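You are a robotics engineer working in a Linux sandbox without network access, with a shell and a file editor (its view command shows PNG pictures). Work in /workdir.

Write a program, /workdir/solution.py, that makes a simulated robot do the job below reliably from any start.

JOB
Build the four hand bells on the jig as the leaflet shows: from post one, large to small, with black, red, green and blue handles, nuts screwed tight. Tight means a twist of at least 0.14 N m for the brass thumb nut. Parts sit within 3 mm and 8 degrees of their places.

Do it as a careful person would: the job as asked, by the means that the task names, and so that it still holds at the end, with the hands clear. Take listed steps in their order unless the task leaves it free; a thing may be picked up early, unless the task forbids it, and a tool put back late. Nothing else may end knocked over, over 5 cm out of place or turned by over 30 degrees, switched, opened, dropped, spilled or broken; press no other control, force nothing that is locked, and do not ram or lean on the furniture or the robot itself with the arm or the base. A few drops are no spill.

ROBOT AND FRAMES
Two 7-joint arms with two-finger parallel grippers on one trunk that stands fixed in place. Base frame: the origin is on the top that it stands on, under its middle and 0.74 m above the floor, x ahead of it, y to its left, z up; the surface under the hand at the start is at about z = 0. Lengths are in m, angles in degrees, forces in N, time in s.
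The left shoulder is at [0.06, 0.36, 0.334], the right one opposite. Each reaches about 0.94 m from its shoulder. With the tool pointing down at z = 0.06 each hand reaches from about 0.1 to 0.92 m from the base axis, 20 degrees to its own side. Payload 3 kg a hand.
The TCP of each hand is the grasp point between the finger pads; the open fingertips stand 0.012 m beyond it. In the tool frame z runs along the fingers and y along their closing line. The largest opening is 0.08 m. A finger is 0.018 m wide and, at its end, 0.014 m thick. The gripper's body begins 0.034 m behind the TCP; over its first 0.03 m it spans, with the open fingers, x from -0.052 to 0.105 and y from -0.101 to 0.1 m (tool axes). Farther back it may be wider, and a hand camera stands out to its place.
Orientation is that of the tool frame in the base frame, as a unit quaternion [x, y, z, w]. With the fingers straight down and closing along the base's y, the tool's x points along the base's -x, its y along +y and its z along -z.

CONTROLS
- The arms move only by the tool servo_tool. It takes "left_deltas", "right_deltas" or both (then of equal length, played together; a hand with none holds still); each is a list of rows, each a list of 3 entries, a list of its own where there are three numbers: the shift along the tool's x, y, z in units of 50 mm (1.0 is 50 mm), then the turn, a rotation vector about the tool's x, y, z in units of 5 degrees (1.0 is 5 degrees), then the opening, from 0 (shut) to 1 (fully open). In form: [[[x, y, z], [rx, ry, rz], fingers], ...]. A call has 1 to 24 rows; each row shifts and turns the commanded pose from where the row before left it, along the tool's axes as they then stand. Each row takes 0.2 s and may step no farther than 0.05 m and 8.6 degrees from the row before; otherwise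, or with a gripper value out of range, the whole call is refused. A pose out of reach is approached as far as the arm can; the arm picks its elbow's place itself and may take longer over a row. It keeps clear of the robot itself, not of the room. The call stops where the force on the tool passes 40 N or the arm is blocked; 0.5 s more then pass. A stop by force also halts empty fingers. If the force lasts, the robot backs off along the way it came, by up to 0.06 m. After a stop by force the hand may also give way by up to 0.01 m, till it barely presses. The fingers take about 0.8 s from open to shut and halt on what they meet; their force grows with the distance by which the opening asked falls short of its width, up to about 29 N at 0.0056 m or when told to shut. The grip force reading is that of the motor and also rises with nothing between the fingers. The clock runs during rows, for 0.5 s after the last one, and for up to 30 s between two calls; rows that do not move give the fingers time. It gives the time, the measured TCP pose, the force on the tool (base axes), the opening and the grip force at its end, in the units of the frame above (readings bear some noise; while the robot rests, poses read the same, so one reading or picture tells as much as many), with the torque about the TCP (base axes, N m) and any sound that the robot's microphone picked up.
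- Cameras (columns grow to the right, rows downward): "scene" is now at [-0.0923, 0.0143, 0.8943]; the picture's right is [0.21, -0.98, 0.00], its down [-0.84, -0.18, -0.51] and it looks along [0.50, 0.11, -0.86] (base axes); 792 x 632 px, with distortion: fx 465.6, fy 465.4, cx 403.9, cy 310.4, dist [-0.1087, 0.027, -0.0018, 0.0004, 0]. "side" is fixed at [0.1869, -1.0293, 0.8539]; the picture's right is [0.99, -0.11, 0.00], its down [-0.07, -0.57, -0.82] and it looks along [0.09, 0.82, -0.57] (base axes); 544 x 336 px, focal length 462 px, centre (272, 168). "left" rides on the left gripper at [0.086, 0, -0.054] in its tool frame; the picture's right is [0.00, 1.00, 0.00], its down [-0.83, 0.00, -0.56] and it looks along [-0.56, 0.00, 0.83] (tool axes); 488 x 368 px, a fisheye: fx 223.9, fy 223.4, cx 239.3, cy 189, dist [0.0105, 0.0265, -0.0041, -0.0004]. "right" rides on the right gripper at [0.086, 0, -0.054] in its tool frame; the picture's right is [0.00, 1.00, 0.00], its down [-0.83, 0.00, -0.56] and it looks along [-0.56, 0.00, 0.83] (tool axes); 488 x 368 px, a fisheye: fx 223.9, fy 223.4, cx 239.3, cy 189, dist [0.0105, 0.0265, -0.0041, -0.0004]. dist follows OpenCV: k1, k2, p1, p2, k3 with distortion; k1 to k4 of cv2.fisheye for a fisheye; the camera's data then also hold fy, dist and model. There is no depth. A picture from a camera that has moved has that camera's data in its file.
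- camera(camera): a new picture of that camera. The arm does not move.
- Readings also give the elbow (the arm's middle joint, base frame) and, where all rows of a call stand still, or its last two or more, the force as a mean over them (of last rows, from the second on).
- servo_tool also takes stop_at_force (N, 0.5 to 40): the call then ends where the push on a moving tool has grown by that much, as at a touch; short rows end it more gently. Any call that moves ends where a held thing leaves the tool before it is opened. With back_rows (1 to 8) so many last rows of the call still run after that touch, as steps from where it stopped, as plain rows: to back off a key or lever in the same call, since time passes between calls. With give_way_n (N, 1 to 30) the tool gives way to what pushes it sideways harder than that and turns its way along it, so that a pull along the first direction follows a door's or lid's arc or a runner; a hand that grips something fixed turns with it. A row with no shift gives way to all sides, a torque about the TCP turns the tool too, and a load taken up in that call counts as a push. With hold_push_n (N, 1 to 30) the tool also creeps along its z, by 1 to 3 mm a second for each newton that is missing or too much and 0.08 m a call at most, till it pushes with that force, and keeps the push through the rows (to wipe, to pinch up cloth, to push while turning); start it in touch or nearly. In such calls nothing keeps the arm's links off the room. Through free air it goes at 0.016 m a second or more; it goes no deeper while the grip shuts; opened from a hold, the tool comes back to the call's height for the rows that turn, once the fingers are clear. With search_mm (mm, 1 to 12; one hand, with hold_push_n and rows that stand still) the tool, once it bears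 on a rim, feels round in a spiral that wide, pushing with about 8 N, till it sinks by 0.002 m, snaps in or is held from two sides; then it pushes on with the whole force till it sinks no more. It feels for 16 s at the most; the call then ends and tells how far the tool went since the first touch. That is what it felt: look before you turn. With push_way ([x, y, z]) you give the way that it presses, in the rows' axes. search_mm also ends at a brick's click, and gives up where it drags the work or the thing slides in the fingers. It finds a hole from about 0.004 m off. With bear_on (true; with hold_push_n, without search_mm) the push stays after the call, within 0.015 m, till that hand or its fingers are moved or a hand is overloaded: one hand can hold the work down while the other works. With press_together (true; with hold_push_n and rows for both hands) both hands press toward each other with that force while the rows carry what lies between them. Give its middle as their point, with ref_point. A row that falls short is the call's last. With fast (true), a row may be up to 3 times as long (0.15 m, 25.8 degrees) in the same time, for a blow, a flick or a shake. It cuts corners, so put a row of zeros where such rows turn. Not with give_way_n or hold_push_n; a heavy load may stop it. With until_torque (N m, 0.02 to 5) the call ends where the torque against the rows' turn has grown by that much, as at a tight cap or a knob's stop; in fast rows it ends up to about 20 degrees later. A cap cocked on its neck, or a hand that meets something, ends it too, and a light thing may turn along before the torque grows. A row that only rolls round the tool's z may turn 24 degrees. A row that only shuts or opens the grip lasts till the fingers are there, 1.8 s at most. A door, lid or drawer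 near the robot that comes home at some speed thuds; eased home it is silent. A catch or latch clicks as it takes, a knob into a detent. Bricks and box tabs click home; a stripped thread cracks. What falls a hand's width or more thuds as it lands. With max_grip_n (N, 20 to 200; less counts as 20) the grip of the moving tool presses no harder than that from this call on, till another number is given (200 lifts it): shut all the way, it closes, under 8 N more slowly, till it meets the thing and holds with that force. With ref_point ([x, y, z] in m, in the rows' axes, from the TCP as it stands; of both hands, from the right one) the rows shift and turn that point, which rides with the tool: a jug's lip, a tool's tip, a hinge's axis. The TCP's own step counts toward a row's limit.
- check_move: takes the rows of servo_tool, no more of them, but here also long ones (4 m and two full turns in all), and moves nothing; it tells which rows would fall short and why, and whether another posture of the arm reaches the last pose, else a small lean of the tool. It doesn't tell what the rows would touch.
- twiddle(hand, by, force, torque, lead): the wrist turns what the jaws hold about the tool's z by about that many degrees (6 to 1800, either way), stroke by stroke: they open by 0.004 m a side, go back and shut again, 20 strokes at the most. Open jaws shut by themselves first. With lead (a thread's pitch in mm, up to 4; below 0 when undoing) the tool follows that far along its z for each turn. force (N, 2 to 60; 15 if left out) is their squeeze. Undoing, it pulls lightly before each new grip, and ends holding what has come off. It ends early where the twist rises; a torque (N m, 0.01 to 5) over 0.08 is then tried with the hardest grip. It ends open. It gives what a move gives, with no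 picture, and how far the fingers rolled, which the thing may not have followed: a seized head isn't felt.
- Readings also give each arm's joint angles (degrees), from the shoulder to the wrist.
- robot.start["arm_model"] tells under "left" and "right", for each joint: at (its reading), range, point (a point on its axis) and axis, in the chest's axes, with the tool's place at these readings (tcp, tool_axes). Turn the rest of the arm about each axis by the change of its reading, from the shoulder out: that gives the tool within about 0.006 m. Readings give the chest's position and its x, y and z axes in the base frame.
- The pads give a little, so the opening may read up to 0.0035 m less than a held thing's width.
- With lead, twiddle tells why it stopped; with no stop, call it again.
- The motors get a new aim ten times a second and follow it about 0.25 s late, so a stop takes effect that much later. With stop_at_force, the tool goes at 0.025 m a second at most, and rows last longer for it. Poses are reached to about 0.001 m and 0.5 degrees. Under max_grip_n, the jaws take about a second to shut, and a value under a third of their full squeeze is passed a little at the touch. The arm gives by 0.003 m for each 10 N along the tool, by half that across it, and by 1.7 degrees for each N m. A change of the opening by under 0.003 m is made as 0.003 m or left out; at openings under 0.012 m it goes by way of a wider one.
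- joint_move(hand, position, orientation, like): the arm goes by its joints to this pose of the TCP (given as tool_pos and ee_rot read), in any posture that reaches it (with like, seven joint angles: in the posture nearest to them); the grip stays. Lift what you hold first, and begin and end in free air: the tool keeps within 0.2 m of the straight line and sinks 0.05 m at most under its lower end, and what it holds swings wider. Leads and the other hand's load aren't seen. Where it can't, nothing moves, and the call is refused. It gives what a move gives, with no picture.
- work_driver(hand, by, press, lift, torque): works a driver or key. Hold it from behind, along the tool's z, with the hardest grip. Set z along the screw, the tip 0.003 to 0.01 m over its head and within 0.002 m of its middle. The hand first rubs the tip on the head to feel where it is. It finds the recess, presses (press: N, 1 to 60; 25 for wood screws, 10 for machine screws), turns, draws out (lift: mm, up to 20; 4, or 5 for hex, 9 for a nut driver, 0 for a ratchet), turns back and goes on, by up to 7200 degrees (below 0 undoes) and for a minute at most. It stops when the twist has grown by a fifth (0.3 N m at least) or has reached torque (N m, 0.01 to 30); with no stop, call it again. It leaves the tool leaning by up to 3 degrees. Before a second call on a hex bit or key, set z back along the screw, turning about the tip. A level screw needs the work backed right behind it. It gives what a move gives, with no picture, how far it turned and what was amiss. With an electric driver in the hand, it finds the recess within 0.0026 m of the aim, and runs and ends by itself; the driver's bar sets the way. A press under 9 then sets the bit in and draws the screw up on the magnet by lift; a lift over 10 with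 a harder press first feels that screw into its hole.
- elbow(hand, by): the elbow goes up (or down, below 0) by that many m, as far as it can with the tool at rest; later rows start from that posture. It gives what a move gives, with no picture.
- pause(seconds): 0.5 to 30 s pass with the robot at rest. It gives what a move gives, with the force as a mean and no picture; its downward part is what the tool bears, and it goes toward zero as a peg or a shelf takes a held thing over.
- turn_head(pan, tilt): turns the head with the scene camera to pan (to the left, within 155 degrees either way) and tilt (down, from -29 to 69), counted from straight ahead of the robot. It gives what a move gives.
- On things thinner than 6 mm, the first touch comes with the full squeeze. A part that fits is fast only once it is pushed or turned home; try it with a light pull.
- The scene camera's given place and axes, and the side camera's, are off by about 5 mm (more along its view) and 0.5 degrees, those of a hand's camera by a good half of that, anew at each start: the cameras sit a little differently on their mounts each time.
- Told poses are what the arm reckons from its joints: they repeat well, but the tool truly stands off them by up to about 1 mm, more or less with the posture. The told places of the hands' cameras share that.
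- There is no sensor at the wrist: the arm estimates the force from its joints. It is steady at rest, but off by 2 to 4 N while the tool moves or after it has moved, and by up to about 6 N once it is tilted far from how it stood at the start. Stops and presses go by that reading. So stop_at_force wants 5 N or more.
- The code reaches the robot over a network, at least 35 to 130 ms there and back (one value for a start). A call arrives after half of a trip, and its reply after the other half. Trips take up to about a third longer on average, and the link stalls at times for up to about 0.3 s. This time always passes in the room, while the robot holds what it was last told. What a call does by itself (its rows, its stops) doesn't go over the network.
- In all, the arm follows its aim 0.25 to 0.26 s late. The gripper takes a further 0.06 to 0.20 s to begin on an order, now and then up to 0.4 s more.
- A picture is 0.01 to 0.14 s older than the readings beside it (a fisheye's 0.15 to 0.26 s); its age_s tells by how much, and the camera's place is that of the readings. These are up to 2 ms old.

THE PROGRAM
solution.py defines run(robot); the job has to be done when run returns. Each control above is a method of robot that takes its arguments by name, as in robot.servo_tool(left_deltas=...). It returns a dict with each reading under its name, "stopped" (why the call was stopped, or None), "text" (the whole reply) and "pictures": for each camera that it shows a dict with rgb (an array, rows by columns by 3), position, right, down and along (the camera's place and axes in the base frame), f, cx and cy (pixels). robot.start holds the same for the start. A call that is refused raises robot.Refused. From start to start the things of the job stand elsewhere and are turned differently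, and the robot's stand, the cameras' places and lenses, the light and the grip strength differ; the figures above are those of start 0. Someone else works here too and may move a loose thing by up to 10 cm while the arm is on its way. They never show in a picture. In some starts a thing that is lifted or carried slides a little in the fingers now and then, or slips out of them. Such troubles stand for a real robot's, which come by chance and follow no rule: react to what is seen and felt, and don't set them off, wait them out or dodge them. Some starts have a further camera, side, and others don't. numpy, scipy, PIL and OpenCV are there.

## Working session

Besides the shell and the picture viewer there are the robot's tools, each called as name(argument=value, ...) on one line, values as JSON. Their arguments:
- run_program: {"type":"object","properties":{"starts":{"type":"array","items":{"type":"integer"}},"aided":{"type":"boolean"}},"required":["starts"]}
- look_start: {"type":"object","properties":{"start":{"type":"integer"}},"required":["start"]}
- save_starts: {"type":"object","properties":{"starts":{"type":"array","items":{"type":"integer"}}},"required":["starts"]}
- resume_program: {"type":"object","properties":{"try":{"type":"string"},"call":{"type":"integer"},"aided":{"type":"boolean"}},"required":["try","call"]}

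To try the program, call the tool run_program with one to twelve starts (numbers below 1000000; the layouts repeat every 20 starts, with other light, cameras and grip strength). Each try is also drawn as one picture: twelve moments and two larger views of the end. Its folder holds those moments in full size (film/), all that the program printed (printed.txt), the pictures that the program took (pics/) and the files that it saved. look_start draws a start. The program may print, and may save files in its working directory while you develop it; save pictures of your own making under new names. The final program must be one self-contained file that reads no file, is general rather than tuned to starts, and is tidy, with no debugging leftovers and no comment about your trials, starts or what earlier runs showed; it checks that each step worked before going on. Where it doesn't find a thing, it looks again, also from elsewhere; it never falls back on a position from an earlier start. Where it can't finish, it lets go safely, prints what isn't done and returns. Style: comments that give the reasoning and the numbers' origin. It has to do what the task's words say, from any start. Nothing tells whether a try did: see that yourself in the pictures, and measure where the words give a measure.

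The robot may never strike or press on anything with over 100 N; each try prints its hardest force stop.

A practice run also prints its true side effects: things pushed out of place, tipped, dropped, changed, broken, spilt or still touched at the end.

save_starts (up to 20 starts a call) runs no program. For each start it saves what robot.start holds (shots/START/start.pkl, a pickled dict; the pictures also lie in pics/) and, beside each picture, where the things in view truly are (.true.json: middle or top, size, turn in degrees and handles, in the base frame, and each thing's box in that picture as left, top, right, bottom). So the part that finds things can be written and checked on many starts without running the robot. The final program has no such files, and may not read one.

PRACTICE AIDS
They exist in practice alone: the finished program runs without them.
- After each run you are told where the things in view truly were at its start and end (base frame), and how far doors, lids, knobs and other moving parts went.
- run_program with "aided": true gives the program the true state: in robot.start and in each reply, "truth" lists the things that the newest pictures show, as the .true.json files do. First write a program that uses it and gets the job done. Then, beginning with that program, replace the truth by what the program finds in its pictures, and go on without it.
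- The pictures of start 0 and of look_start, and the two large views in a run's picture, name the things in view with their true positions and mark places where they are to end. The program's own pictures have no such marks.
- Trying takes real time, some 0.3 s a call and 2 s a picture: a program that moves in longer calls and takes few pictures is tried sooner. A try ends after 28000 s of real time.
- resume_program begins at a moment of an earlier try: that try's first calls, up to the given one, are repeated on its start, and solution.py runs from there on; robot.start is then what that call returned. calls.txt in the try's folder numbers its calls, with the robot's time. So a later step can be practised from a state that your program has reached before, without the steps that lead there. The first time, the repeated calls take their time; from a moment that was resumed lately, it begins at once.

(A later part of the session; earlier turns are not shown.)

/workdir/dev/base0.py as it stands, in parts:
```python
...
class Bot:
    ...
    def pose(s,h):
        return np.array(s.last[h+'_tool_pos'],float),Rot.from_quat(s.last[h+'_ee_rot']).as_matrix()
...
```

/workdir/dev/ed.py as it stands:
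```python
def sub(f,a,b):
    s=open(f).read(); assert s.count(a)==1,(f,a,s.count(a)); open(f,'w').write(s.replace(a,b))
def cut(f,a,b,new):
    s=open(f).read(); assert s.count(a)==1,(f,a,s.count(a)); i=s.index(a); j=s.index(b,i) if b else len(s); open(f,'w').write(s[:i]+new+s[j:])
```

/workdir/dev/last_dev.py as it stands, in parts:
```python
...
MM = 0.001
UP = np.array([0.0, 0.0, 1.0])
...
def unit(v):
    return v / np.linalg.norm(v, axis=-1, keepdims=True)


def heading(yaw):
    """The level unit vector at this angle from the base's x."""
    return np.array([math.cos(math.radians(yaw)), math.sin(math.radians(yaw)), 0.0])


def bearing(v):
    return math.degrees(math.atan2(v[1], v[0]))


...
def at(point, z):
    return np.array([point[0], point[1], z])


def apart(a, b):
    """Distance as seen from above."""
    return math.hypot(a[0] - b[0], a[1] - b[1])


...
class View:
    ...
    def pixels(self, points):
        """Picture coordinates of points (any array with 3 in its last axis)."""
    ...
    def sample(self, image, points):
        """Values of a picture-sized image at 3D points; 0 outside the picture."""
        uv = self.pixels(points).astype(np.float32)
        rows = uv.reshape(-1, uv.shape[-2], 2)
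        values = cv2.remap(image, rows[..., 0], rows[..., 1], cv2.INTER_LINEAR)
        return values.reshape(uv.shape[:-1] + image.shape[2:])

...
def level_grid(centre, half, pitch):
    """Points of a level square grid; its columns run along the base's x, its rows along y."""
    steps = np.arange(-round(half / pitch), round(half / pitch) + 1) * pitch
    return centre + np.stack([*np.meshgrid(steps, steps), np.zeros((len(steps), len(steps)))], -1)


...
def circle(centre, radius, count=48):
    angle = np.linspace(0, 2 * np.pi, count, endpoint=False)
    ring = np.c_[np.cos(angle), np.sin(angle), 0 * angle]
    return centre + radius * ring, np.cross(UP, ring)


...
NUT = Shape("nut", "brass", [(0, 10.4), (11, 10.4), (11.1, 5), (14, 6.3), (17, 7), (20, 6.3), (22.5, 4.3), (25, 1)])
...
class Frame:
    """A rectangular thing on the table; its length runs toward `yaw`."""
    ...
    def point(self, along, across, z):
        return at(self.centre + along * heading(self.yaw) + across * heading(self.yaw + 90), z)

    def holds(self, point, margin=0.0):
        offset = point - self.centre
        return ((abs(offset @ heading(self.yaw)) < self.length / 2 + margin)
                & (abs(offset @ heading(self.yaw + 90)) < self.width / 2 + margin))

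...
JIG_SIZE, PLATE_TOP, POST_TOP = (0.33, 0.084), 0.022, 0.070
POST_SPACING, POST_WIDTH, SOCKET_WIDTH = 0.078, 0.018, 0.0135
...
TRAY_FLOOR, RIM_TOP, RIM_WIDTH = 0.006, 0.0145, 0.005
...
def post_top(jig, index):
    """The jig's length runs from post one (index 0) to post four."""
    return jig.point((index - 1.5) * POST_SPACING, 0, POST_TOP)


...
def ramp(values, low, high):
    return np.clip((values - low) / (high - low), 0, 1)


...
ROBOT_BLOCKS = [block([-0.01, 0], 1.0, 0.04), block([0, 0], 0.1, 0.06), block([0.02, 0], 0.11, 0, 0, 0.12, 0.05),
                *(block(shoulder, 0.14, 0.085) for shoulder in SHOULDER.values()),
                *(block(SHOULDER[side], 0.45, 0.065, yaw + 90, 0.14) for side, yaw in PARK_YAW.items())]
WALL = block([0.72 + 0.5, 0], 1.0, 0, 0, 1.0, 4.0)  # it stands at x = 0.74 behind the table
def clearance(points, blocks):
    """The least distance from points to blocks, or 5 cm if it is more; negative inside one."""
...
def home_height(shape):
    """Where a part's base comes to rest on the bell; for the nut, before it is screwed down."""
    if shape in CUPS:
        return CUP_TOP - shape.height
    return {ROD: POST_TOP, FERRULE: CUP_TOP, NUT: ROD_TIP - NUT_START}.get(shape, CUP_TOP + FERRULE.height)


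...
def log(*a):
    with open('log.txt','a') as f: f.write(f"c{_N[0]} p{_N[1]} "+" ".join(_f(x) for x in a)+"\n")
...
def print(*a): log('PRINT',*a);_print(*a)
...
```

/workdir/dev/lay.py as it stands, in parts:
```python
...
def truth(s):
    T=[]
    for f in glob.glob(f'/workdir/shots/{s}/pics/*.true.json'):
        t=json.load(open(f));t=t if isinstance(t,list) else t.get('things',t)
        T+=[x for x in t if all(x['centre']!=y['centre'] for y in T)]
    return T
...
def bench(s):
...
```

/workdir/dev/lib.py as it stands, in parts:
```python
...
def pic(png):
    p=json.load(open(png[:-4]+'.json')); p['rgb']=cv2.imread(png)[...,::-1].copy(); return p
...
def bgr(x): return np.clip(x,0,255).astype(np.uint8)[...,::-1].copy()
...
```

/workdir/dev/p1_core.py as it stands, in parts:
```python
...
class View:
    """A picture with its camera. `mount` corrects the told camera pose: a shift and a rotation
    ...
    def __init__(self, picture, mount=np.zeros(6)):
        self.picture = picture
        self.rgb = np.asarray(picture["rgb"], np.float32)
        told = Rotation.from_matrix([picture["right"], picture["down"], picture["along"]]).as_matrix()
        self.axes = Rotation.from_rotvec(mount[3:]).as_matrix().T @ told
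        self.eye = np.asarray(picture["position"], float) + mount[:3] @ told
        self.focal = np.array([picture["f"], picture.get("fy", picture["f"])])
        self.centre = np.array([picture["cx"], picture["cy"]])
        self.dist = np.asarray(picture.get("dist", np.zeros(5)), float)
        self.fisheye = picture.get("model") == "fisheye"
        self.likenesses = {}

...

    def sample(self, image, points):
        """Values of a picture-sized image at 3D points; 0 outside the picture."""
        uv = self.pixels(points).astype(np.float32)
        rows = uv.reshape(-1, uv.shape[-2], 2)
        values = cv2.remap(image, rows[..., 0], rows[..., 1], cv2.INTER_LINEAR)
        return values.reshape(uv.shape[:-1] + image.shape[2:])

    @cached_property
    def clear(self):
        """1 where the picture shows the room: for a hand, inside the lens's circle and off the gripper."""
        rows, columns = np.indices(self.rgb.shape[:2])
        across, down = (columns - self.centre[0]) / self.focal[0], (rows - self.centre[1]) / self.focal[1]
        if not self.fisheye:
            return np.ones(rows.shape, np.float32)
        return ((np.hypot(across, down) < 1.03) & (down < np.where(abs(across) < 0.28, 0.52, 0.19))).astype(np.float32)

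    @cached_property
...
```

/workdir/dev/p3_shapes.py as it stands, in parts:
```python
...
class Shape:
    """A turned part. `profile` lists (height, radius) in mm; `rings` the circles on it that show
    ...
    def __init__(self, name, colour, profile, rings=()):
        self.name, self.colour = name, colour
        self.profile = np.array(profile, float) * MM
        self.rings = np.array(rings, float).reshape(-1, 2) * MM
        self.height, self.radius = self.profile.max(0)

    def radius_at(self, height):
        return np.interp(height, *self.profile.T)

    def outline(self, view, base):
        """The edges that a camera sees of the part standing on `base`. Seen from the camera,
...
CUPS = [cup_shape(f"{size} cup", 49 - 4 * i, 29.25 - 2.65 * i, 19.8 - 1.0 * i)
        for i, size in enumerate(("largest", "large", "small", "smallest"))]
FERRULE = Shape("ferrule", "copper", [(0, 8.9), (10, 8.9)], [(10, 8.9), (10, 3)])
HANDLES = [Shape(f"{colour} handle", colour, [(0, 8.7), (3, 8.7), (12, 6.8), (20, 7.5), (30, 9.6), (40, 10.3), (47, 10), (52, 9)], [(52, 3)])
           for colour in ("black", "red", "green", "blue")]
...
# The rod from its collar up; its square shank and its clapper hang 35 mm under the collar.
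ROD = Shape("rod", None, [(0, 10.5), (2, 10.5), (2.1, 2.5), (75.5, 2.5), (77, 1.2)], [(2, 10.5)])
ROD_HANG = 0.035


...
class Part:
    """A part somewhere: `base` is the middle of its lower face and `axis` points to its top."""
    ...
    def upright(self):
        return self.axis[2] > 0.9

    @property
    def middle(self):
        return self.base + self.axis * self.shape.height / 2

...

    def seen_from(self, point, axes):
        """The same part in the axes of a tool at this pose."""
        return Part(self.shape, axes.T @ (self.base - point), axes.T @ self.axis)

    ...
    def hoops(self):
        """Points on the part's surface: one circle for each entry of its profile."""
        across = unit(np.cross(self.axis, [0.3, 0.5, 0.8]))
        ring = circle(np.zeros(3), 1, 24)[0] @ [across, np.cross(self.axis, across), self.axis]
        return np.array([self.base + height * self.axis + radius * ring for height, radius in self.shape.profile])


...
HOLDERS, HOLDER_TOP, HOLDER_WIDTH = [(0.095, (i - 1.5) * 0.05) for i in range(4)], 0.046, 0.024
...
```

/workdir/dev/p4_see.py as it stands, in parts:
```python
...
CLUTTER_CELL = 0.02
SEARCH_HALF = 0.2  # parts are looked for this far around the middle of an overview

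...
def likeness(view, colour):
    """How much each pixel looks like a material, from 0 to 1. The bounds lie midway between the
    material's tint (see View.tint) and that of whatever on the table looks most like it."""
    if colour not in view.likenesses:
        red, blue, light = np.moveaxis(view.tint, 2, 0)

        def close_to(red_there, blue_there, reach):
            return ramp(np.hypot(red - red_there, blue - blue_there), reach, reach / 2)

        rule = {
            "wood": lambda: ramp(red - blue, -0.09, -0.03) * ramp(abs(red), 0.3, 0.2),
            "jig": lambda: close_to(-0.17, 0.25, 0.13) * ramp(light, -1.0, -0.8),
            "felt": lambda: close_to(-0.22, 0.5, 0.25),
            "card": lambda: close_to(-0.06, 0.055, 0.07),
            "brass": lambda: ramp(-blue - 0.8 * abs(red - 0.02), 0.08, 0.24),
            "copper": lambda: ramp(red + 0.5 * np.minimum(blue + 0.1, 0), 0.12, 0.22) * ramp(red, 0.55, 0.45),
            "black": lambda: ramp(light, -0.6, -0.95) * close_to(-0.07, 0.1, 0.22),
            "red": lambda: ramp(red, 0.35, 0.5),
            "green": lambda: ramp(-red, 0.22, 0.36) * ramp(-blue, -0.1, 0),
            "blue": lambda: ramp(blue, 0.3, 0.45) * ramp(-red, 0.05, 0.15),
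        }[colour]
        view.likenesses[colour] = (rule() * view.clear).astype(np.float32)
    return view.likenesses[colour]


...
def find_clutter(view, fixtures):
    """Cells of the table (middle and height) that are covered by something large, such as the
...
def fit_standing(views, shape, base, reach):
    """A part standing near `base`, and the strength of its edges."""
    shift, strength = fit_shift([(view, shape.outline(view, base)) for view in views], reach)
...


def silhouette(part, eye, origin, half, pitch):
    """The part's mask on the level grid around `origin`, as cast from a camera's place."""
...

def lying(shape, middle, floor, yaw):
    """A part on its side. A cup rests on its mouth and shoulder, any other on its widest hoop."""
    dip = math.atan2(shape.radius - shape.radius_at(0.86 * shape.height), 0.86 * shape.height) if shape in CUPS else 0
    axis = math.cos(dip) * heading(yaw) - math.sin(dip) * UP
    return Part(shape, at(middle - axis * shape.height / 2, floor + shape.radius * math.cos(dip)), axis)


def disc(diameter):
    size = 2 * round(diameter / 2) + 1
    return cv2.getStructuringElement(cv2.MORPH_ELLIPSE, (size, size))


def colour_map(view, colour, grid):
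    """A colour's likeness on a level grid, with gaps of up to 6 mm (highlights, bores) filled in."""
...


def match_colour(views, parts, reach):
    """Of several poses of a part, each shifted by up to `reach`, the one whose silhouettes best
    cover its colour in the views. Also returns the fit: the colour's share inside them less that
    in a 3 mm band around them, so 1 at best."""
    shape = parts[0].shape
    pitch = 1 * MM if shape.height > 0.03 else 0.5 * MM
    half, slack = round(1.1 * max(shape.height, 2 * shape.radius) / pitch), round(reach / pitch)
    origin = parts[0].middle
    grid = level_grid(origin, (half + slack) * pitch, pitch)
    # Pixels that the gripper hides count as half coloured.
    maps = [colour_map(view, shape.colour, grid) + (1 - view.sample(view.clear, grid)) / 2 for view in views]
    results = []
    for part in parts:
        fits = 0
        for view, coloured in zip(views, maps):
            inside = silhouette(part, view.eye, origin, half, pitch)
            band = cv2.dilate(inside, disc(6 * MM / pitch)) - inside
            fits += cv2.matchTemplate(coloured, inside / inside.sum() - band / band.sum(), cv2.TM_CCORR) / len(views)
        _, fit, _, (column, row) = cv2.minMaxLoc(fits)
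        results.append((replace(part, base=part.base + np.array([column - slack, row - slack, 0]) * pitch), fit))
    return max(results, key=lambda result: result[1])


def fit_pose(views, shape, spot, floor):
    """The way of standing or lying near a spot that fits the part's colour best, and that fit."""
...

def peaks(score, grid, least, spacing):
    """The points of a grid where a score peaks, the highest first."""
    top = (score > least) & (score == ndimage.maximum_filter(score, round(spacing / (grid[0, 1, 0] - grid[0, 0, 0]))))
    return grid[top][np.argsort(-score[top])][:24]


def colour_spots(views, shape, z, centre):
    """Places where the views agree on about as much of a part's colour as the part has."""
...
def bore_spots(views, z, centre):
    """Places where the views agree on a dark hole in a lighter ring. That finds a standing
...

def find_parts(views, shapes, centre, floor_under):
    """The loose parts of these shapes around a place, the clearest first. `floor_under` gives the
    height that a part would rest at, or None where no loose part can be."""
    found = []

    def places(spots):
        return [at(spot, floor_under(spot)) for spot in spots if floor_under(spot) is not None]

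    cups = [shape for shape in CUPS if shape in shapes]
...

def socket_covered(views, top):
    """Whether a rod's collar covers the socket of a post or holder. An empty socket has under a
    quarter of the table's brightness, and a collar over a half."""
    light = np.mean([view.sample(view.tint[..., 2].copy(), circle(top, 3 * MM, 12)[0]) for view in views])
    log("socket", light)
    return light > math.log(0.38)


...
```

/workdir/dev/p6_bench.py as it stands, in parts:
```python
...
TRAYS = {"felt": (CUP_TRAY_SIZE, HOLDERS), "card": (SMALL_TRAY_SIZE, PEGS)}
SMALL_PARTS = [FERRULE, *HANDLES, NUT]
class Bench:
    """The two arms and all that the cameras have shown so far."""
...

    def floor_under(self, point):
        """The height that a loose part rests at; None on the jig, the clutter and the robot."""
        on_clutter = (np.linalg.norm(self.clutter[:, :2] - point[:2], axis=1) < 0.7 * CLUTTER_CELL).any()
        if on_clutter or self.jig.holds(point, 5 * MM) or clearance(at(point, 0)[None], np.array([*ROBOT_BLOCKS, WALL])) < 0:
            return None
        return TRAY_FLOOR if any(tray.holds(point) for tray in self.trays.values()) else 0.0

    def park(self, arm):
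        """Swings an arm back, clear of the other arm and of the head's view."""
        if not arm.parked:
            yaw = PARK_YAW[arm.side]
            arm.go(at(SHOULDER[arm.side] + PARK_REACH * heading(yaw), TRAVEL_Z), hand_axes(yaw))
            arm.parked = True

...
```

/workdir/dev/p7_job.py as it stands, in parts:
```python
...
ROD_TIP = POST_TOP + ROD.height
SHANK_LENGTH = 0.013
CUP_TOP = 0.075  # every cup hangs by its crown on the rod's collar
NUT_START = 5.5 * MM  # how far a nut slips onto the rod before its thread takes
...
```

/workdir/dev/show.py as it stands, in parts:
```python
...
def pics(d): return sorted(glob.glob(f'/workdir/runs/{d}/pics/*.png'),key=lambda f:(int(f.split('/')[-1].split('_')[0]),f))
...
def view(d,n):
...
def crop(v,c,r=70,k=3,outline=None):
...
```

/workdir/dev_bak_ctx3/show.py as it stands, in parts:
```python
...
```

```bash
cd /workdir/dev
cat > t.py <<'E'
from show import *
def fg(v):
    size=2*round(0.045*v.focal[0]/v.eye[2])+1
    d=np.log(cv2.GaussianBlur(v.rgb,(0,0),.7)+8)-np.log(cv2.medianBlur(np.uint8(v.rgb),size).astype(np.float32)+8)
    return np.maximum(ramp(np.hypot(d[...,0]-d[...,1],d[...,2]-d[...,1]),.07,.16),ramp(abs(d.mean(2)),.25,.55))*v.clear
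ims=[]
for d,n in (('024_start2',70),('024_start1',92),('025_start4',77),('025_start4',30),('025_start4',41),('025_start4',58)):
    v=view(d,n);ims.append(np.vstack([bgr(v.rgb)[:300],cv2.cvtColor(np.uint8(fg(v)*255),cv2.COLOR_GRAY2BGR)[:300]]))
cv2.imwrite('a.png',np.vstack([np.hstack(ims[:3]),np.hstack(ims[3:])]))
E
python t.py
```

```text
(no output)
```

View /workdir/dev/a.png

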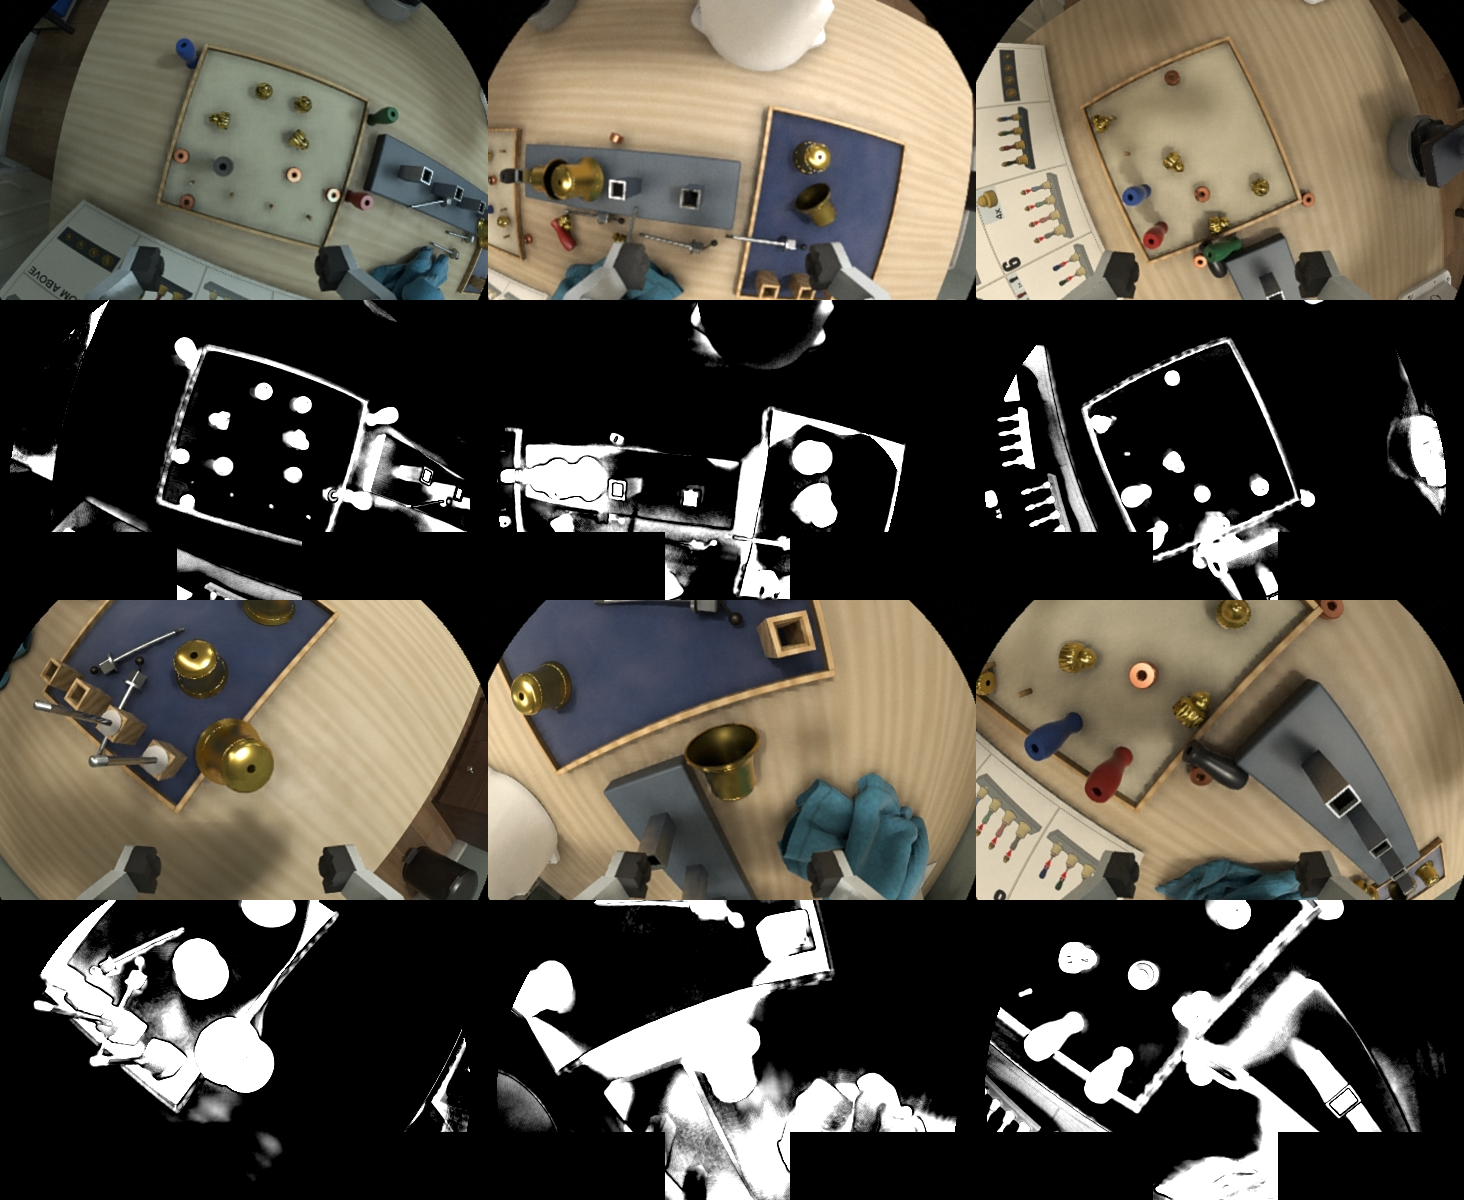

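```bash
cd /workdir/dev; mkdir -p old/v5; cp p?_*.py old/v5/; python - <<'E'
from ed import *
# ---- shapes
sub('p3_shapes.py','''        self.height, self.radius = self.profile.max(0)

''','''        self.height, self.radius = self.profile.max(0)
        # On its side, its axis dips by the angle (radians) that brings its weight lowest.
        dips = np.radians(np.arange(-20, 20, 0.25))
        self.dip = min(dips, key=lambda dip: ((self.profile - [0.4 * self.height, 0]) @ [math.sin(dip), math.cos(dip)]).max())

''')
sub('p3_shapes.py','''ROD = Shape("rod", None, [(0, 10.5), (2, 10.5), (2.1, 2.5), (75.5, 2.5), (77, 1.2)], [(2, 10.5)])
ROD_HANG = 0.035
''','''ROD = Shape("rod", "steel", [(0, 10.5), (2, 10.5), (2.1, 2.5), (75.5, 2.5), (77, 1.2)], [(2, 10.5)])
SHANK_WIDTH, SHANK_LENGTH, ROD_HANG = 0.012, 0.013, 0.035
# A rod that has fallen shows its shank as well.
FALLEN_ROD = Shape("rod", "steel", [(0, 7), (12.9, 7), *(ROD.profile + [SHANK_LENGTH, 0]) / MM])
''')
sub('p7_job.py','SHANK_LENGTH = 0.013\n','')
sub('p3_shapes.py','''        return self.axis[2] > 0.9
''','''        return self.axis[2] > 0.9999
''')
sub('p3_shapes.py','''    def seen_from(self''','''    def turned_to(self, axis):
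        """The part turned about its middle."""
        return Part(self.shape, self.middle - unit(axis) * self.shape.height / 2, unit(axis))

    def moved(self, shift):
        return replace(self, base=self.base + shift)

    def seen_from(self''')
# ---- seeing
sub('p4_see.py','''            "black": lambda: ramp(light, -0.6, -0.95) * close_to(-0.07, 0.1, 0.22),
            "red": lambda: ramp(red, 0.35, 0.5),
''','''            "steel": lambda: close_to(-0.08, 0.16, 0.2) * ramp(blue - red, 0.07, 0.15),
            # The lamp's glare on a handle's top turns black to grey and red to pink.
            "black": lambda: ramp(light, -0.35, -0.75) * close_to(-0.07, 0.1, 0.22),
            "red": lambda: ramp(red + np.minimum(blue + 0.05, 0), 0.25, 0.4),
''')
cut('p4_see.py','def lying(shape','def disc(','''def lying(shape, middle, floor, yaw):
    """A part on its side on a flat floor."""
    part = Part(shape, middle - shape.height / 2 * UP, UP).turned_to(heading(yaw) - math.tan(shape.dip) * UP)
    return part.moved((floor - part.hoops()[..., 2].min()) * UP)


''')
cut('p4_see.py','def match_colour(','def peaks(','''def edge_layers(slope_x, slope_y, weight):
    """Edges as vectors at twice their angle. The product of two such is positive where the edges
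    run alike, whichever side is the lighter, and averages to nothing over a pattern."""
    doubled = ((slope_x + 1j * slope_y) ** 2).sum(2)
    doubled *= weight / (abs(doubled) + 1e-12)
    return doubled.real, doubled.imag


def evidence(view, colour, grid):
    """A view's colour and edges on a level grid. What is hidden counts as half coloured."""
    clear = view.sample(view.clear, grid)
    slopes = np.stack([view.sample(slopes, grid) for slopes in view.slopes], -1)
    along_x, along_y = ((slopes * step[:, :, None]).sum(3) for step in np.gradient(view.pixels(grid), axis=(1, 0)))
    sharpness = np.tanh(np.linalg.norm(slopes, axis=(2, 3)) / 0.3) * clear
    return np.float32(np.dstack([colour_map(view, colour, grid) + (1 - clear) / 2, *edge_layers(along_x, along_y, sharpness)]))


def template(inside, pitch):
    """Weights for `evidence` that score a silhouette: half by the colour's share inside it less that
    in a 3 mm band around it, and half by the edges along its rim. A perfect fit would score 1."""
    band = cv2.dilate(inside, disc(6 * MM / pitch)) - inside
    along_y, along_x = np.gradient(inside[..., None], axis=(0, 1))
    rim = np.hypot(along_x, along_y)[..., 0]
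    return np.float32(np.dstack([inside / inside.sum() - band / band.sum(), *edge_layers(along_x, along_y, rim / rim.sum())]) / 2)


class Matcher:
    """Scores poses of a part near `first`, each at its best level shift of up to `reach`."""

    def __init__(self, views, first, reach):
        size = max(first.shape.height, 2 * first.shape.radius)
        self.views, self.origin = views, first.middle
        self.pitch = 1 * MM if size > 0.03 else 0.5 * MM
        self.half, self.slack = round((0.8 * size + 0.01) / self.pitch), round(reach / self.pitch)
        grid = level_grid(self.origin, (self.half + self.slack) * self.pitch, self.pitch)
        self.layers = [evidence(view, first.shape.colour, grid) for view in views]

    def scores(self, part):
        """The fit at each shift."""
        masks = (silhouette(part, view.eye, self.origin, self.half, self.pitch) for view in self.views)
        return np.mean([cv2.matchTemplate(layers, template(mask, self.pitch), cv2.TM_CCORR) for layers, mask in zip(self.layers, masks)], 0)

    def best(self, parts):
        """The best of several poses and its fit."""
        results = []
        for part in parts:
            part = part.moved(at(self.origin - part.middle, 0))
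            _, fit, _, (column, row) = cv2.minMaxLoc(self.scores(part))
            results.append((part.moved(np.array([column - self.slack, row - self.slack, 0]) * self.pitch), fit))
        return max(results, key=lambda result: result[1])


def fit_flat(views, shape, spot, floor, yaws=range(0, 360, 20)):
    """The way of standing or lying on the floor near a spot that fits best, and that fit."""
    poses = [lying(shape, spot, floor, yaw) for yaw in yaws] + [Part(shape, at(spot, floor), UP)] * (shape is not FALLEN_ROD)
    part, fit = Matcher(views, poses[0], 10 * MM).best(poses)
    poses = [part] if part.upright else [lying(shape, part.middle, floor, bearing(part.axis) + turn) for turn in range(-14, 15, 2)]
    return Matcher(views, part, 3 * MM).best(poses)


def fit_propped(views, part):
    """Tilts, turns and raises a part for as long as it fits better: it may lean on something."""
    fit = 0.0
    for step in (1, 0.5, 0.25):
        matcher, gained = Matcher(views, part, 8 * MM), True
        while gained:
            across = unit(np.cross(part.axis, UP + 0.01))
            tilts = min(0.3, 0.015 / part.shape.height) * step * np.array([across, np.cross(across, part.axis)])
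            near = [pose for sign in (-1, 1) for pose in (part.moved(sign * step * 6 * MM * UP), *map(part.turned_to, part.axis + sign * tilts))]
            best, best_fit = matcher.best([part] + [pose for pose in near if -3 * MM < pose.hoops()[..., 2].min() < HOLDER_TOP])
            part, fit, gained = best, best_fit, best_fit > fit + 0.002
    return part, fit


''')
E
cat > t.py <<'E'
from show import *
import time
def tr(d,n):
    for l in open(f'/workdir/runs/{d}/truth.jsonl'):
        k,T=json.loads(l)
        if k==n: return T
def draw(v,p,r=60,k=3):
    im=crop(v,p.middle,r,k);u0=(v.pixels(p.middle)*k).astype(int)-r*k
    m=np.zeros(im.shape[:2],np.uint8);H=(v.pixels(p.hoops())+.5)*k-.5-u0
    for a,b in zip(H,H[1:]): cv2.fillConvexPoly(m,cv2.convexHull(np.vstack([a,b]).round().astype(np.int32)),1)
    cv2.drawContours(im,cv2.findContours(m,0,1)[0],-1,(0,255,255),1);return im
def desc(p): return f"{np.round(p.middle*1e3,1)} yaw{bearing(p.axis):.0f} tilt{math.degrees(math.acos(min(1,p.axis[2]))):.0f}"
if __name__=='__main__':
  d='025_start4';ims=[]
  for ns,sh,key,c,floor in (((30,31,32),CUPS[0],'cup',(.392,.619),0),((39,40,41),CUPS[1],'cup',(.369,.341),0),((57,58,59),HANDLES[0],'black',(.349,.019),0),((73,74,75),HANDLES[2],'green',(.33,.006),0),((85,86,87),FERRULE,'ferrule',(.381,-.035),.006)):
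    vs=[view(d,n) for n in ns];t=min([x for x in tr(d,ns[0]) if key in x['name']],key=lambda x:apart(x['centre'],c))
    t0=time.time();p,f=fit_flat(vs,sh,at(c,0)+[.003,-.002,0],floor);t1=time.time();q,g=fit_propped(vs,p);t2=time.time()
    print(sh.name,t['centre'],t['tilt'],'| flat',desc(p),round(f,2),'| free',desc(q),round(g,2),round(t1-t0,1),round(t2-t1,1))
    ims.append(np.vstack([draw(v,q,50) for v in vs]))
  cv2.imwrite('a.png',np.hstack(ims))
E
python t.py
```

```text
largest cup [0.392, 0.619, 0.035] 25 | flat [391.  608.   23.1] yaw-96 tilt103 0.31 | free [390.  608.   20.1] yaw-96 tilt103 0.32 0.4 0.2
large cup [0.369, 0.341, 0.021] 101 | flat [370.  340.   21.5] yaw-94 tilt102 0.58 | free [370. 340.  23.] yaw-94 tilt102 0.6 0.3 0.3
black handle [0.349, 0.019, 0.016] 104 | flat [352.   20.    9.7] yaw98 tilt88 0.33 | free [349.   18.   17.2] yaw90 tilt104 0.45 0.4 0.5
green handle [0.33, 0.006, 0.026] 40 | flat [341.   1.  26.] yaw0 tilt0 0.28 | free [331.    6.   27.5] yaw-26 tilt42 0.56 0.3 0.5
ferrule [0.381, -0.035, 0.015] 90 | flat [381.5 -35.   14.9] yaw120 tilt90 0.33 | free [381.5 -35.5  14.9] yaw120 tilt94 0.33 0.4 0.3
```

View /workdir/dev/a.png

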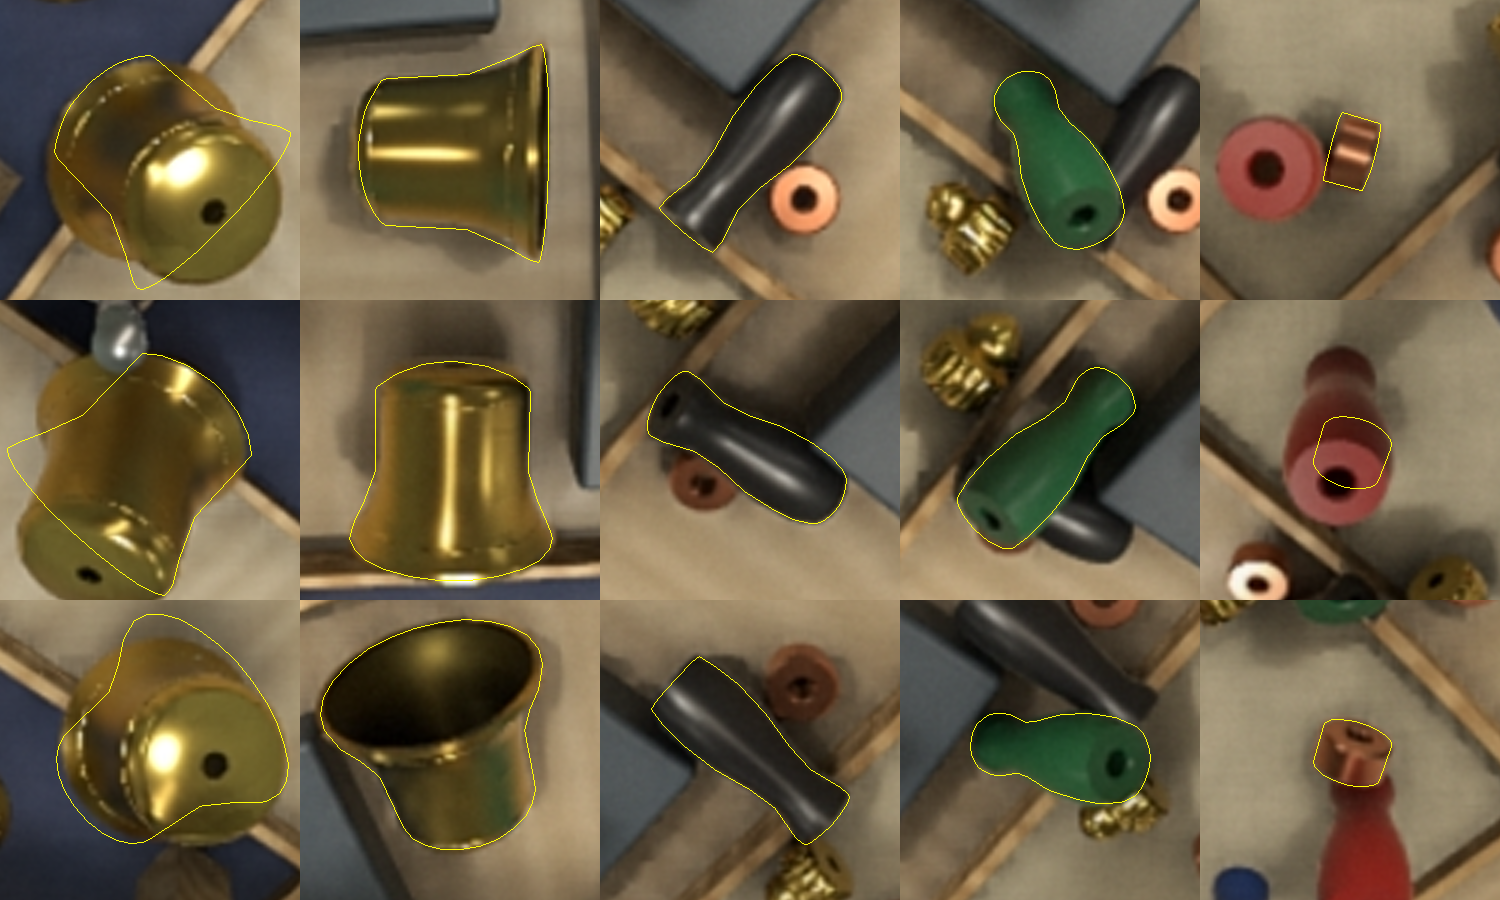

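```bash
cd /workdir/dev; python - <<'E'
from ed import *
cut('p4_see.py','def fit_flat(','def fit_propped(','''def fit_lying(views, shape, spot, floor, yaws):
    """The way of lying on the floor near a spot that fits best, and that fit."""
    poses = [lying(shape, spot, floor, yaw) for yaw in yaws]
    part, _ = Matcher(views, poses[0], 10 * MM).best(poses)
    return Matcher(views, part, 3 * MM).best(lying(shape, part.middle, floor, bearing(part.axis) + turn) for turn in range(-12, 13, 2))


''')
sub('p4_see.py','def peaks(','''def fit_pose(views, shape, spot, floor, thorough, yaws=range(0, 360, 20)):
    """The pose of a part near a spot, and its fit. A thorough fit also tries poses that lean on
    something, and takes one if it is clearly better than any on the flat floor."""
    flat = [fit_lying(views, shape, spot, floor, yaws)]
    if shape is not FALLEN_ROD:
        standing = Part(shape, at(spot, floor), UP)
        flat.append(Matcher(views, standing, 10 * MM).best([standing]))
    part, fit = max(flat, key=lambda result: result[1])
    if not thorough or not 0.4 * FAIR_FIT < fit < 2 * FAIR_FIT:
        return part, fit
    starts = [start for start, _ in flat] + [flat[0][0].turned_to(-flat[0][0].axis)]
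    propped, propped_fit = max((fit_propped(views, start) for start in starts), key=lambda result: result[1])
    return (propped, propped_fit) if propped_fit > fit + 0.06 else (part, fit)


def peaks(''')
sub('p4_see.py','SEARCH_HALF = 0.2','FAIR_FIT = 0.3\nSEARCH_HALF = 0.2')
cut('p4_see.py','def find_parts(','def socket_covered(','''def rod_spots(view, centre):
    """Places and directions in which one view may show a fallen rod."""
    yaws = np.arange(0, 360, 5)
    matcher = Matcher([view], lying(FALLEN_ROD, view.eye, TRAY_FLOOR, 0), SEARCH_HALF)
    scores = np.array([matcher.scores(lying(FALLEN_ROD, view.eye, TRAY_FLOOR, yaw)) for yaw in yaws])
    grid = level_grid(view.eye, SEARCH_HALF, matcher.pitch)
    # The best direction rides along as the grid's third entry.
    grid[..., 2] = yaws[scores.argmax(0)]
    return peaks(scores.max(0), grid, 0.5 * FAIR_FIT, 0.05)[:4]


def find_parts(views, shapes, wanted, centre, floor_under):
    """The loose parts of these shapes around a place, the clearest first. `floor_under` gives the
    height that a part would rest at, or None where no loose part can be."""
    found = []

    def places(spots):
        return [at(spot, floor_under(spot)) for spot in spots if floor_under(spot) is not None]

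    cups = [shape for shape in CUPS if shape in shapes]
    if cups:
        # A standing cup's skirt mirrors the felt, so only its dome has colour, and only edges tell its size.
        spots = places(colour_spots(views, cups[-1], 0.035, centre))
        fits = [[fit_standing(views, shape, spot, 7 * MM) for shape in cups] for spot in spots]
        fits = [row if max(fit for _, fit in row) > 0.5 else [fit_pose(views, shape, spot, spot[2], True) for shape in cups]
                for spot, row in zip(spots, fits)]
        strengths = np.array([[fit for _, fit in row] for row in fits]).reshape(-1, len(cups))
        found += [fits[row][column] for row, column in zip(*linear_sum_assignment(-strengths))]
    if FERRULE in shapes:
        for spot in places(bore_spots(views, 0.014, centre)):
            part, strength = fit_standing(views, FERRULE, spot, 3 * MM)
            top = circle(part.top, 6 * MM)[0]
            # Handles have a bore too, and a nut's knurls can look like one.
            others = max(np.mean([view.sample(likeness(view, other.colour), top) for view in views]) for other in (NUT, *HANDLES))
            if strength > 0.4 and others < 0.25:
                found.append((part, strength))
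    for shape in (NUT, *HANDLES, FERRULE):
        for z in ((0.015, 0.045) if shape in HANDLES else (0.015,)) if shape in shapes else ():
            for spot in places(colour_spots(views, shape, z, centre)):
                if all(apart(spot, part.middle) > 0.012 or part.shape is not shape or fit < 1.3 * FAIR_FIT for part, fit in found):
                    found.append(fit_pose(views, shape, spot, spot[2], shape is wanted))
    if FALLEN_ROD in shapes:
        for x, y, yaw in np.vstack([rod_spots(view, centre) for view in views]):
            for spot in places([np.array([x, y, 0])]):
                found.append(fit_pose(views, FALLEN_ROD, spot, spot[2], True, [yaw, yaw + 180]))
    ALL[:] = found
    parts = []
    # A piece of a large part can pass for a small one, so the large ones have the first claim.
    for part, fit in sorted(found, key=lambda result: (result[0].shape is FERRULE, -result[1])):
        overlaps = any(apart(part.middle, other.middle) < 0.8 * (part.shape.radius + other.shape.radius) for other in parts)
        surplus = part.shape in HANDLES and any(other.shape is part.shape for other in parts)
        if fit > FAIR_FIT and not overlaps and not surplus and floor_under(part.middle) is not None:
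            parts.append(part)
    return parts


ALL = []
''')
E
cat > bm.py <<'E'
from show import *
import re,time,pickle
def truths(d): return {k:T for k,T in map(json.loads,open(f'/workdir/runs/{d}/truth.jsonl'))}
def nums(s): return np.array([float(x) for x in s.split(',')])*1e-3
def pairs(d):
    "yields (n, colour, bench) for each stock line and sweep"
    b=Bench.__new__(Bench);b.trays={};b.clutter=np.zeros((0,3));b.jig=None;L=open(f'/workdir/runs/{d}/log.txt',errors='ignore').read().split('\n');out=[]
    for l in L:
        m=re.match(r'c\d+ p(\d+) jig \((.*?)\) (\S+)',l)
        if m: b.jig=Frame(nums(m[2]),float(m[3]),*JIG_SIZE)
        m=re.match(r'c\d+ p(\d+) stock \((.*?)\) (\S+)',l)
        if m:
            c=nums(m[2]);col='felt' if c[1]>.3 else 'card';b.trays[col]=Frame(c,float(m[3]),*TRAYS[col][0]);out.append((int(m[1]),col))
    sc=View(pic([f for f in pics(d) if 'scene' in f][1]));b.clutter=find_clutter(sc,[b.jig,*b.trays.values()])
    return b,out
def kind(t):
    n=t['name']
    if 'cup' in n: return CUPS[min(3,max(0,round((0.049-t['size'][2])/.004)))]
    if 'ferrule' in n: return FERRULE
    if 'rod' in n: return FALLEN_ROD
    return next((h for h in HANDLES if h.colour in n),None)
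def state(b,T):
    bells=[[] for _ in range(4)];loose=[]
    for t in T:
        sh=kind(t)
        if sh is None: continue
        i=min(range(4),key=lambda i:apart(t['centre'],post_top(b.jig,i)))
        if apart(t['centre'],post_top(b.jig,i))<.006 and t['tilt']<8:
            sh=ROD if sh is FALLEN_ROD else sh;bells[i].append(Part(sh,at(t['centre'],home_height(sh)),UP))
        elif sh is FALLEN_ROD and t['tilt']<8: pass
        else: loose.append((sh,t))
    return bells,loose
def desc(p): return f"{p.shape.name}{np.round(p.middle*1e3).astype(int)}y{bearing(p.axis):.0f}t{math.degrees(math.acos(min(1,p.axis[2]))):.0f}"
def test(d,only=None,step=1,rods=False,verbose=False):
    b,P=pairs(d);TT=truths(d);ok=[];bad=[]
    for n,col in (only or P[::step]):
        vs=[view(d,n-1),view(d,n)];centre=at(np.mean([v.eye for v in vs],0),0)
        T=TT.get(n,[]);T=T+[t for t in TT.get(n-1,[]) if all(t['centre']!=u['centre'] for u in T)]
        b.bells,loose=state(b,T);placed=[p for bell in b.bells for p in bell]
        vs=[v.without(placed) for v in vs]
        shapes=[s for s in (CUPS+[FALLEN_ROD]*rods if col=='felt' else SMALL_PARTS) if [p.shape for p in placed].count(s)<(4 if s in(FERRULE,NUT) else 1)]
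        near=[(s,t) for s,t in loose if s in shapes and abs(np.array(t['centre'])-centre)[:2].max()<.18]
        wanted=next((s for s,t in near if t['tilt']>5),None)
        t0=time.process_time();F=find_parts(vs,shapes,wanted,centre,b.floor_under);dt=time.process_time()-t0
        fit=lambda p:next(f for q,f in ALL if q is p)
        msg=[];used=[]
        for s,t in near:
            m=[p for p in F if p.shape is s and np.linalg.norm(p.middle-t['centre'])<.008]
            tilt=lambda p:math.degrees(math.acos(min(1,p.axis[2])))
            if not m: msg.append(f"MISS {s.name}{t['centre']}t{t['tilt']} "+" ".join(f"({desc(p)} {f:.2f})" for p,f in ALL if apart(p.middle,t['centre'])<.012)[:110]);continue
            used+=m[:1];ok.append((s.name.split()[-1],t['tilt']>5,fit(m[0])))
            if abs(tilt(m[0])-t['tilt'])>12 and not(s is FERRULE and t['tilt']>170) or verbose and t['tilt']>5: msg.append(f"TILT {desc(m[0])} {fit(m[0]):.2f} true {t['centre']} {t['tilt']}")
        for p in F:
            if all(p is not u for u in used):
                if p.shape in (NUT,HANDLES[3]): ok.append((p.shape.name,not p.upright,fit(p)))
                elif not any(s is p.shape and apart(p.middle,t['centre'])<.008 for s,t in loose): msg.append(f"FALSE {desc(p)} {fit(p):.2f}")
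        nn=sum(p.shape is NUT for p in F)
        if msg or (col=='card' and nn!=4): print(d,n,f'{dt:.0f}s nuts{nn}' if col=='card' else f'{dt:.0f}s',*msg,sep=' | ',flush=True)
    for k in sorted({o[:2] for o in ok}):
        v=[o[2] for o in ok if o[:2]==k];print('  ',k,len(v),np.round([min(v),np.median(v)],2),end=';')
    print()
if __name__=='__main__':
    for d in sys.argv[2:]: test(d,step=int(sys.argv[1]))
E
python - <<'E'
from ed import *
sub('/workdir/dev/p1_core.py','''    @cached_property
    def tint(self):''','''    def without(self, parts):
        """The same view with these parts hidden."""
        view = View(self.picture, self.mount)
        for hoops in (self.pixels(part.hoops()) for part in parts):
            for pair in zip(hoops, hoops[1:]):
                cv2.fillConvexPoly(view.clear, cv2.convexHull(np.vstack(pair).round().astype(np.int32)), 0)
        return view

    @cached_property
    def tint(self):''')
sub('/workdir/dev/p1_core.py','        self.picture = picture\n','        self.picture, self.mount = picture, mount\n')
cut('/workdir/dev/p6_bench.py','    def floor_under(','    def park(','''    def floor_under(self, point):
        """The height that a loose part rests at; None on the clutter, the robot and the jig's posts."""
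        on_clutter = (np.linalg.norm(self.clutter[:, :2] - point[:2], axis=1) < 0.7 * CLUTTER_CELL).any()
        on_post = any(apart(point, post_top(self.jig, index)) < POST_WIDTH for index in range(4))
        if on_clutter or on_post or clearance(at(point, 0)[None], np.array([*ROBOT_BLOCKS, WALL])) < 0:
            return None
        if self.jig.holds(point):
            return PLATE_TOP
        return TRAY_FLOOR if any(tray.holds(point) for tray in self.trays.values()) else 0.0

''')
E
(python bm.py 2 023_start0 023_start14 023_start16 > o1.txt 2>&1 &  python bm.py 2 024_start1 024_start2 025_start4 > o2.txt 2>&1; wait); cat o1.txt o2.txt | cut -c1-420
```

```text
023_start0 | 80 | 2s nuts3
023_start0 | 101 | 1s nuts3
023_start0 | 110 | 1s nuts2
023_start0 | 116 | 1s nuts2
023_start0 | 125 | 0s nuts1
   ('blue handle', False) 5 [0.6  0.61];   ('cup', False) 18 [0.54 0.64];   ('ferrule', False) 6 [0.6  0.61];   ('handle', False) 10 [0.48 0.53];   ('nut', False) 6 [0.61 0.64];   ('nut', True) 21 [0.44 0.49];
023_start14 | 78 | 2s nuts4 | MISS black handle[0.419, -0.057, 0.032]t0 
023_start14 | 82 | 2s nuts2
023_start14 | 108 | 1s nuts3
023_start14 | 117 | 1s nuts2
023_start14 | 123 | 1s nuts2
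   ('blue handle', False) 5 [0.41 0.43];   ('blue handle', True) 3 [0.57 0.58];   ('cup', False) 20 [0.63 0.66];   ('ferrule', False) 4 [0.54 0.55];   ('handle', False) 11 [0.34 0.51];   ('nut', False) 13 [0.6  0.61];   ('nut', True) 16 [0.45 0.5 ];
023_start16 | 53 | 4s nuts4 | FALSE ferrule[ 228 -114   11]y0t0 0.43
023_start16 | 108 | 1s nuts3
023_start16 | 117 | 1s nuts2
023_start16 | 126 | 0s nuts1
   ('blue handle', False) 4 [0.56 0.57];   ('cup', False) 18 [0.62 0.7 ];   ('ferrule', False) 6 [0.5  0.59];   ('handle', False) 10 [0.37 0.46];   ('nut', False) 2 [0.46 0.55];   ('nut', True) 28 [0.46 0.51];
024_start1 | 61 | 3s nuts4 | MISS black handle[0.298, 0.04, 0.048]t0 (black handle[300  40  48]y0t0 0.26) | FALSE black handle[313  23  10]y-2t88 0.38
024_start1 | 69 | 5s nuts4 | MISS black handle[0.298, 0.04, 0.048]t0 (black handle[301  40  48]y0t0 0.26) | TILT green handle[ 440 -220   22]y94t88 0.65 true [0.438, -0.219, 0.021] 101 | FALSE black handle[314  24  10]y-174t88 0.38
024_start1 | 79 | 5s nuts3 | MISS black handle[0.299, 0.04, 0.048]t0 (black handle[301  39  48]y0t0 0.25) | FALSE black handle[313  23  10]y-2t88 0.38
   ('blue handle', False) 4 [0.55 0.56];   ('cup', False) 18 [0.65 0.69];   ('ferrule', False) 15 [0.58 0.62];   ('handle', False) 4 [0.53 0.55];   ('handle', True) 2 [0.64 0.64];   ('nut', False) 3 [0.64 0.65];   ('nut', True) 12 [0.54 0.58];
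024_start2 | 56 | 3s nuts4 | MISS red handle[0.395, -0.044, 0.032]t0 
024_start2 | 79 | 3s nuts3
   ('blue handle', False) 5 [0.54 0.6 ];   ('cup', False) 20 [0.62 0.76];   ('ferrule', False) 18 [0.5 0.6];   ('handle', False) 14 [0.43 0.49];   ('nut', False) 9 [0.63 0.65];   ('nut', True) 10 [0.52 0.57];
025_start4 | 43 | 1s | MISS largest cup[0.392, 0.619, 0.035]t25 (largest cup[394 618  24]y0t0 0.51) | MISS large cup[0.369, 0.341, 0.021]t101  | FALSE large cup[373 354  22]y0t0 0.55
025_start4 | 61 | 6s nuts4 | FALSE ferrule[225 -13  11]y0t0 0.47
025_start4 | 65 | 5s nuts4 | TILT black handle[349  17  19]y109t64 0.43 true [0.349, 0.019, 0.016] 104
025_start4 | 77 | 7s nuts4 | MISS black handle[0.349, 0.019, 0.016]t104 (black handle[348  30  24]y-116t26 0.41) | MISS green handle[0.33, 0.006, 0.026]t40 (green handle[332  17  10]y12t88 0.32) (green handle[330  10  10]y-174t88 0.26) | FALSE black handle[284  19  17]y4t104 0.48 | FALSE green handle[332  17  10]y12t88 0.32 | FALSE ferrule[350   0   5]y0t0 0.44
   ('blue handle', False) 3 [0.57 0.58];   ('cup', False) 18 [0.71 0.74];   ('ferrule', False) 11 [0.57 0.62];   ('handle', False) 5 [0.43 0.44];   ('handle', True) 2 [0.43 0.47];   ('nut', False) 5 [0.47 0.63];   ('nut', True) 7 [0.42 0.52];
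```

```bash
cd /workdir/dev; cat > t.py <<'E'
from bm import *
ims=[]
for d,n,c,col in (('023_start14',78,(.419,-.057,.03),'black'),('024_start2',56,(.395,-.044,.03),'red'),('024_start1',61,(.298,.04,.04),'black'),('023_start16',53,(.228,-.114,.01),'copper'),('025_start4',61,(.225,-.013,.01),'copper')):
    col_=[]
    for k in (n-1,n):
        v=view(d,k);col_.append(crop(v,c,35,4));L=likeness(v,col);v.rgb=np.dstack([L*255]*3);col_.append(crop(v,c,35,4))
    ims.append(np.vstack(col_))
cv2.imwrite('a.png',np.hstack(ims))
b,_=pairs('023_start14');print(b.floor_under(np.array([.419,-.057,0])));b,_=pairs('024_start2');print(b.floor_under(np.array([.395,-.044,0])))
E
python t.py
```

```text
0.006
0.006
```

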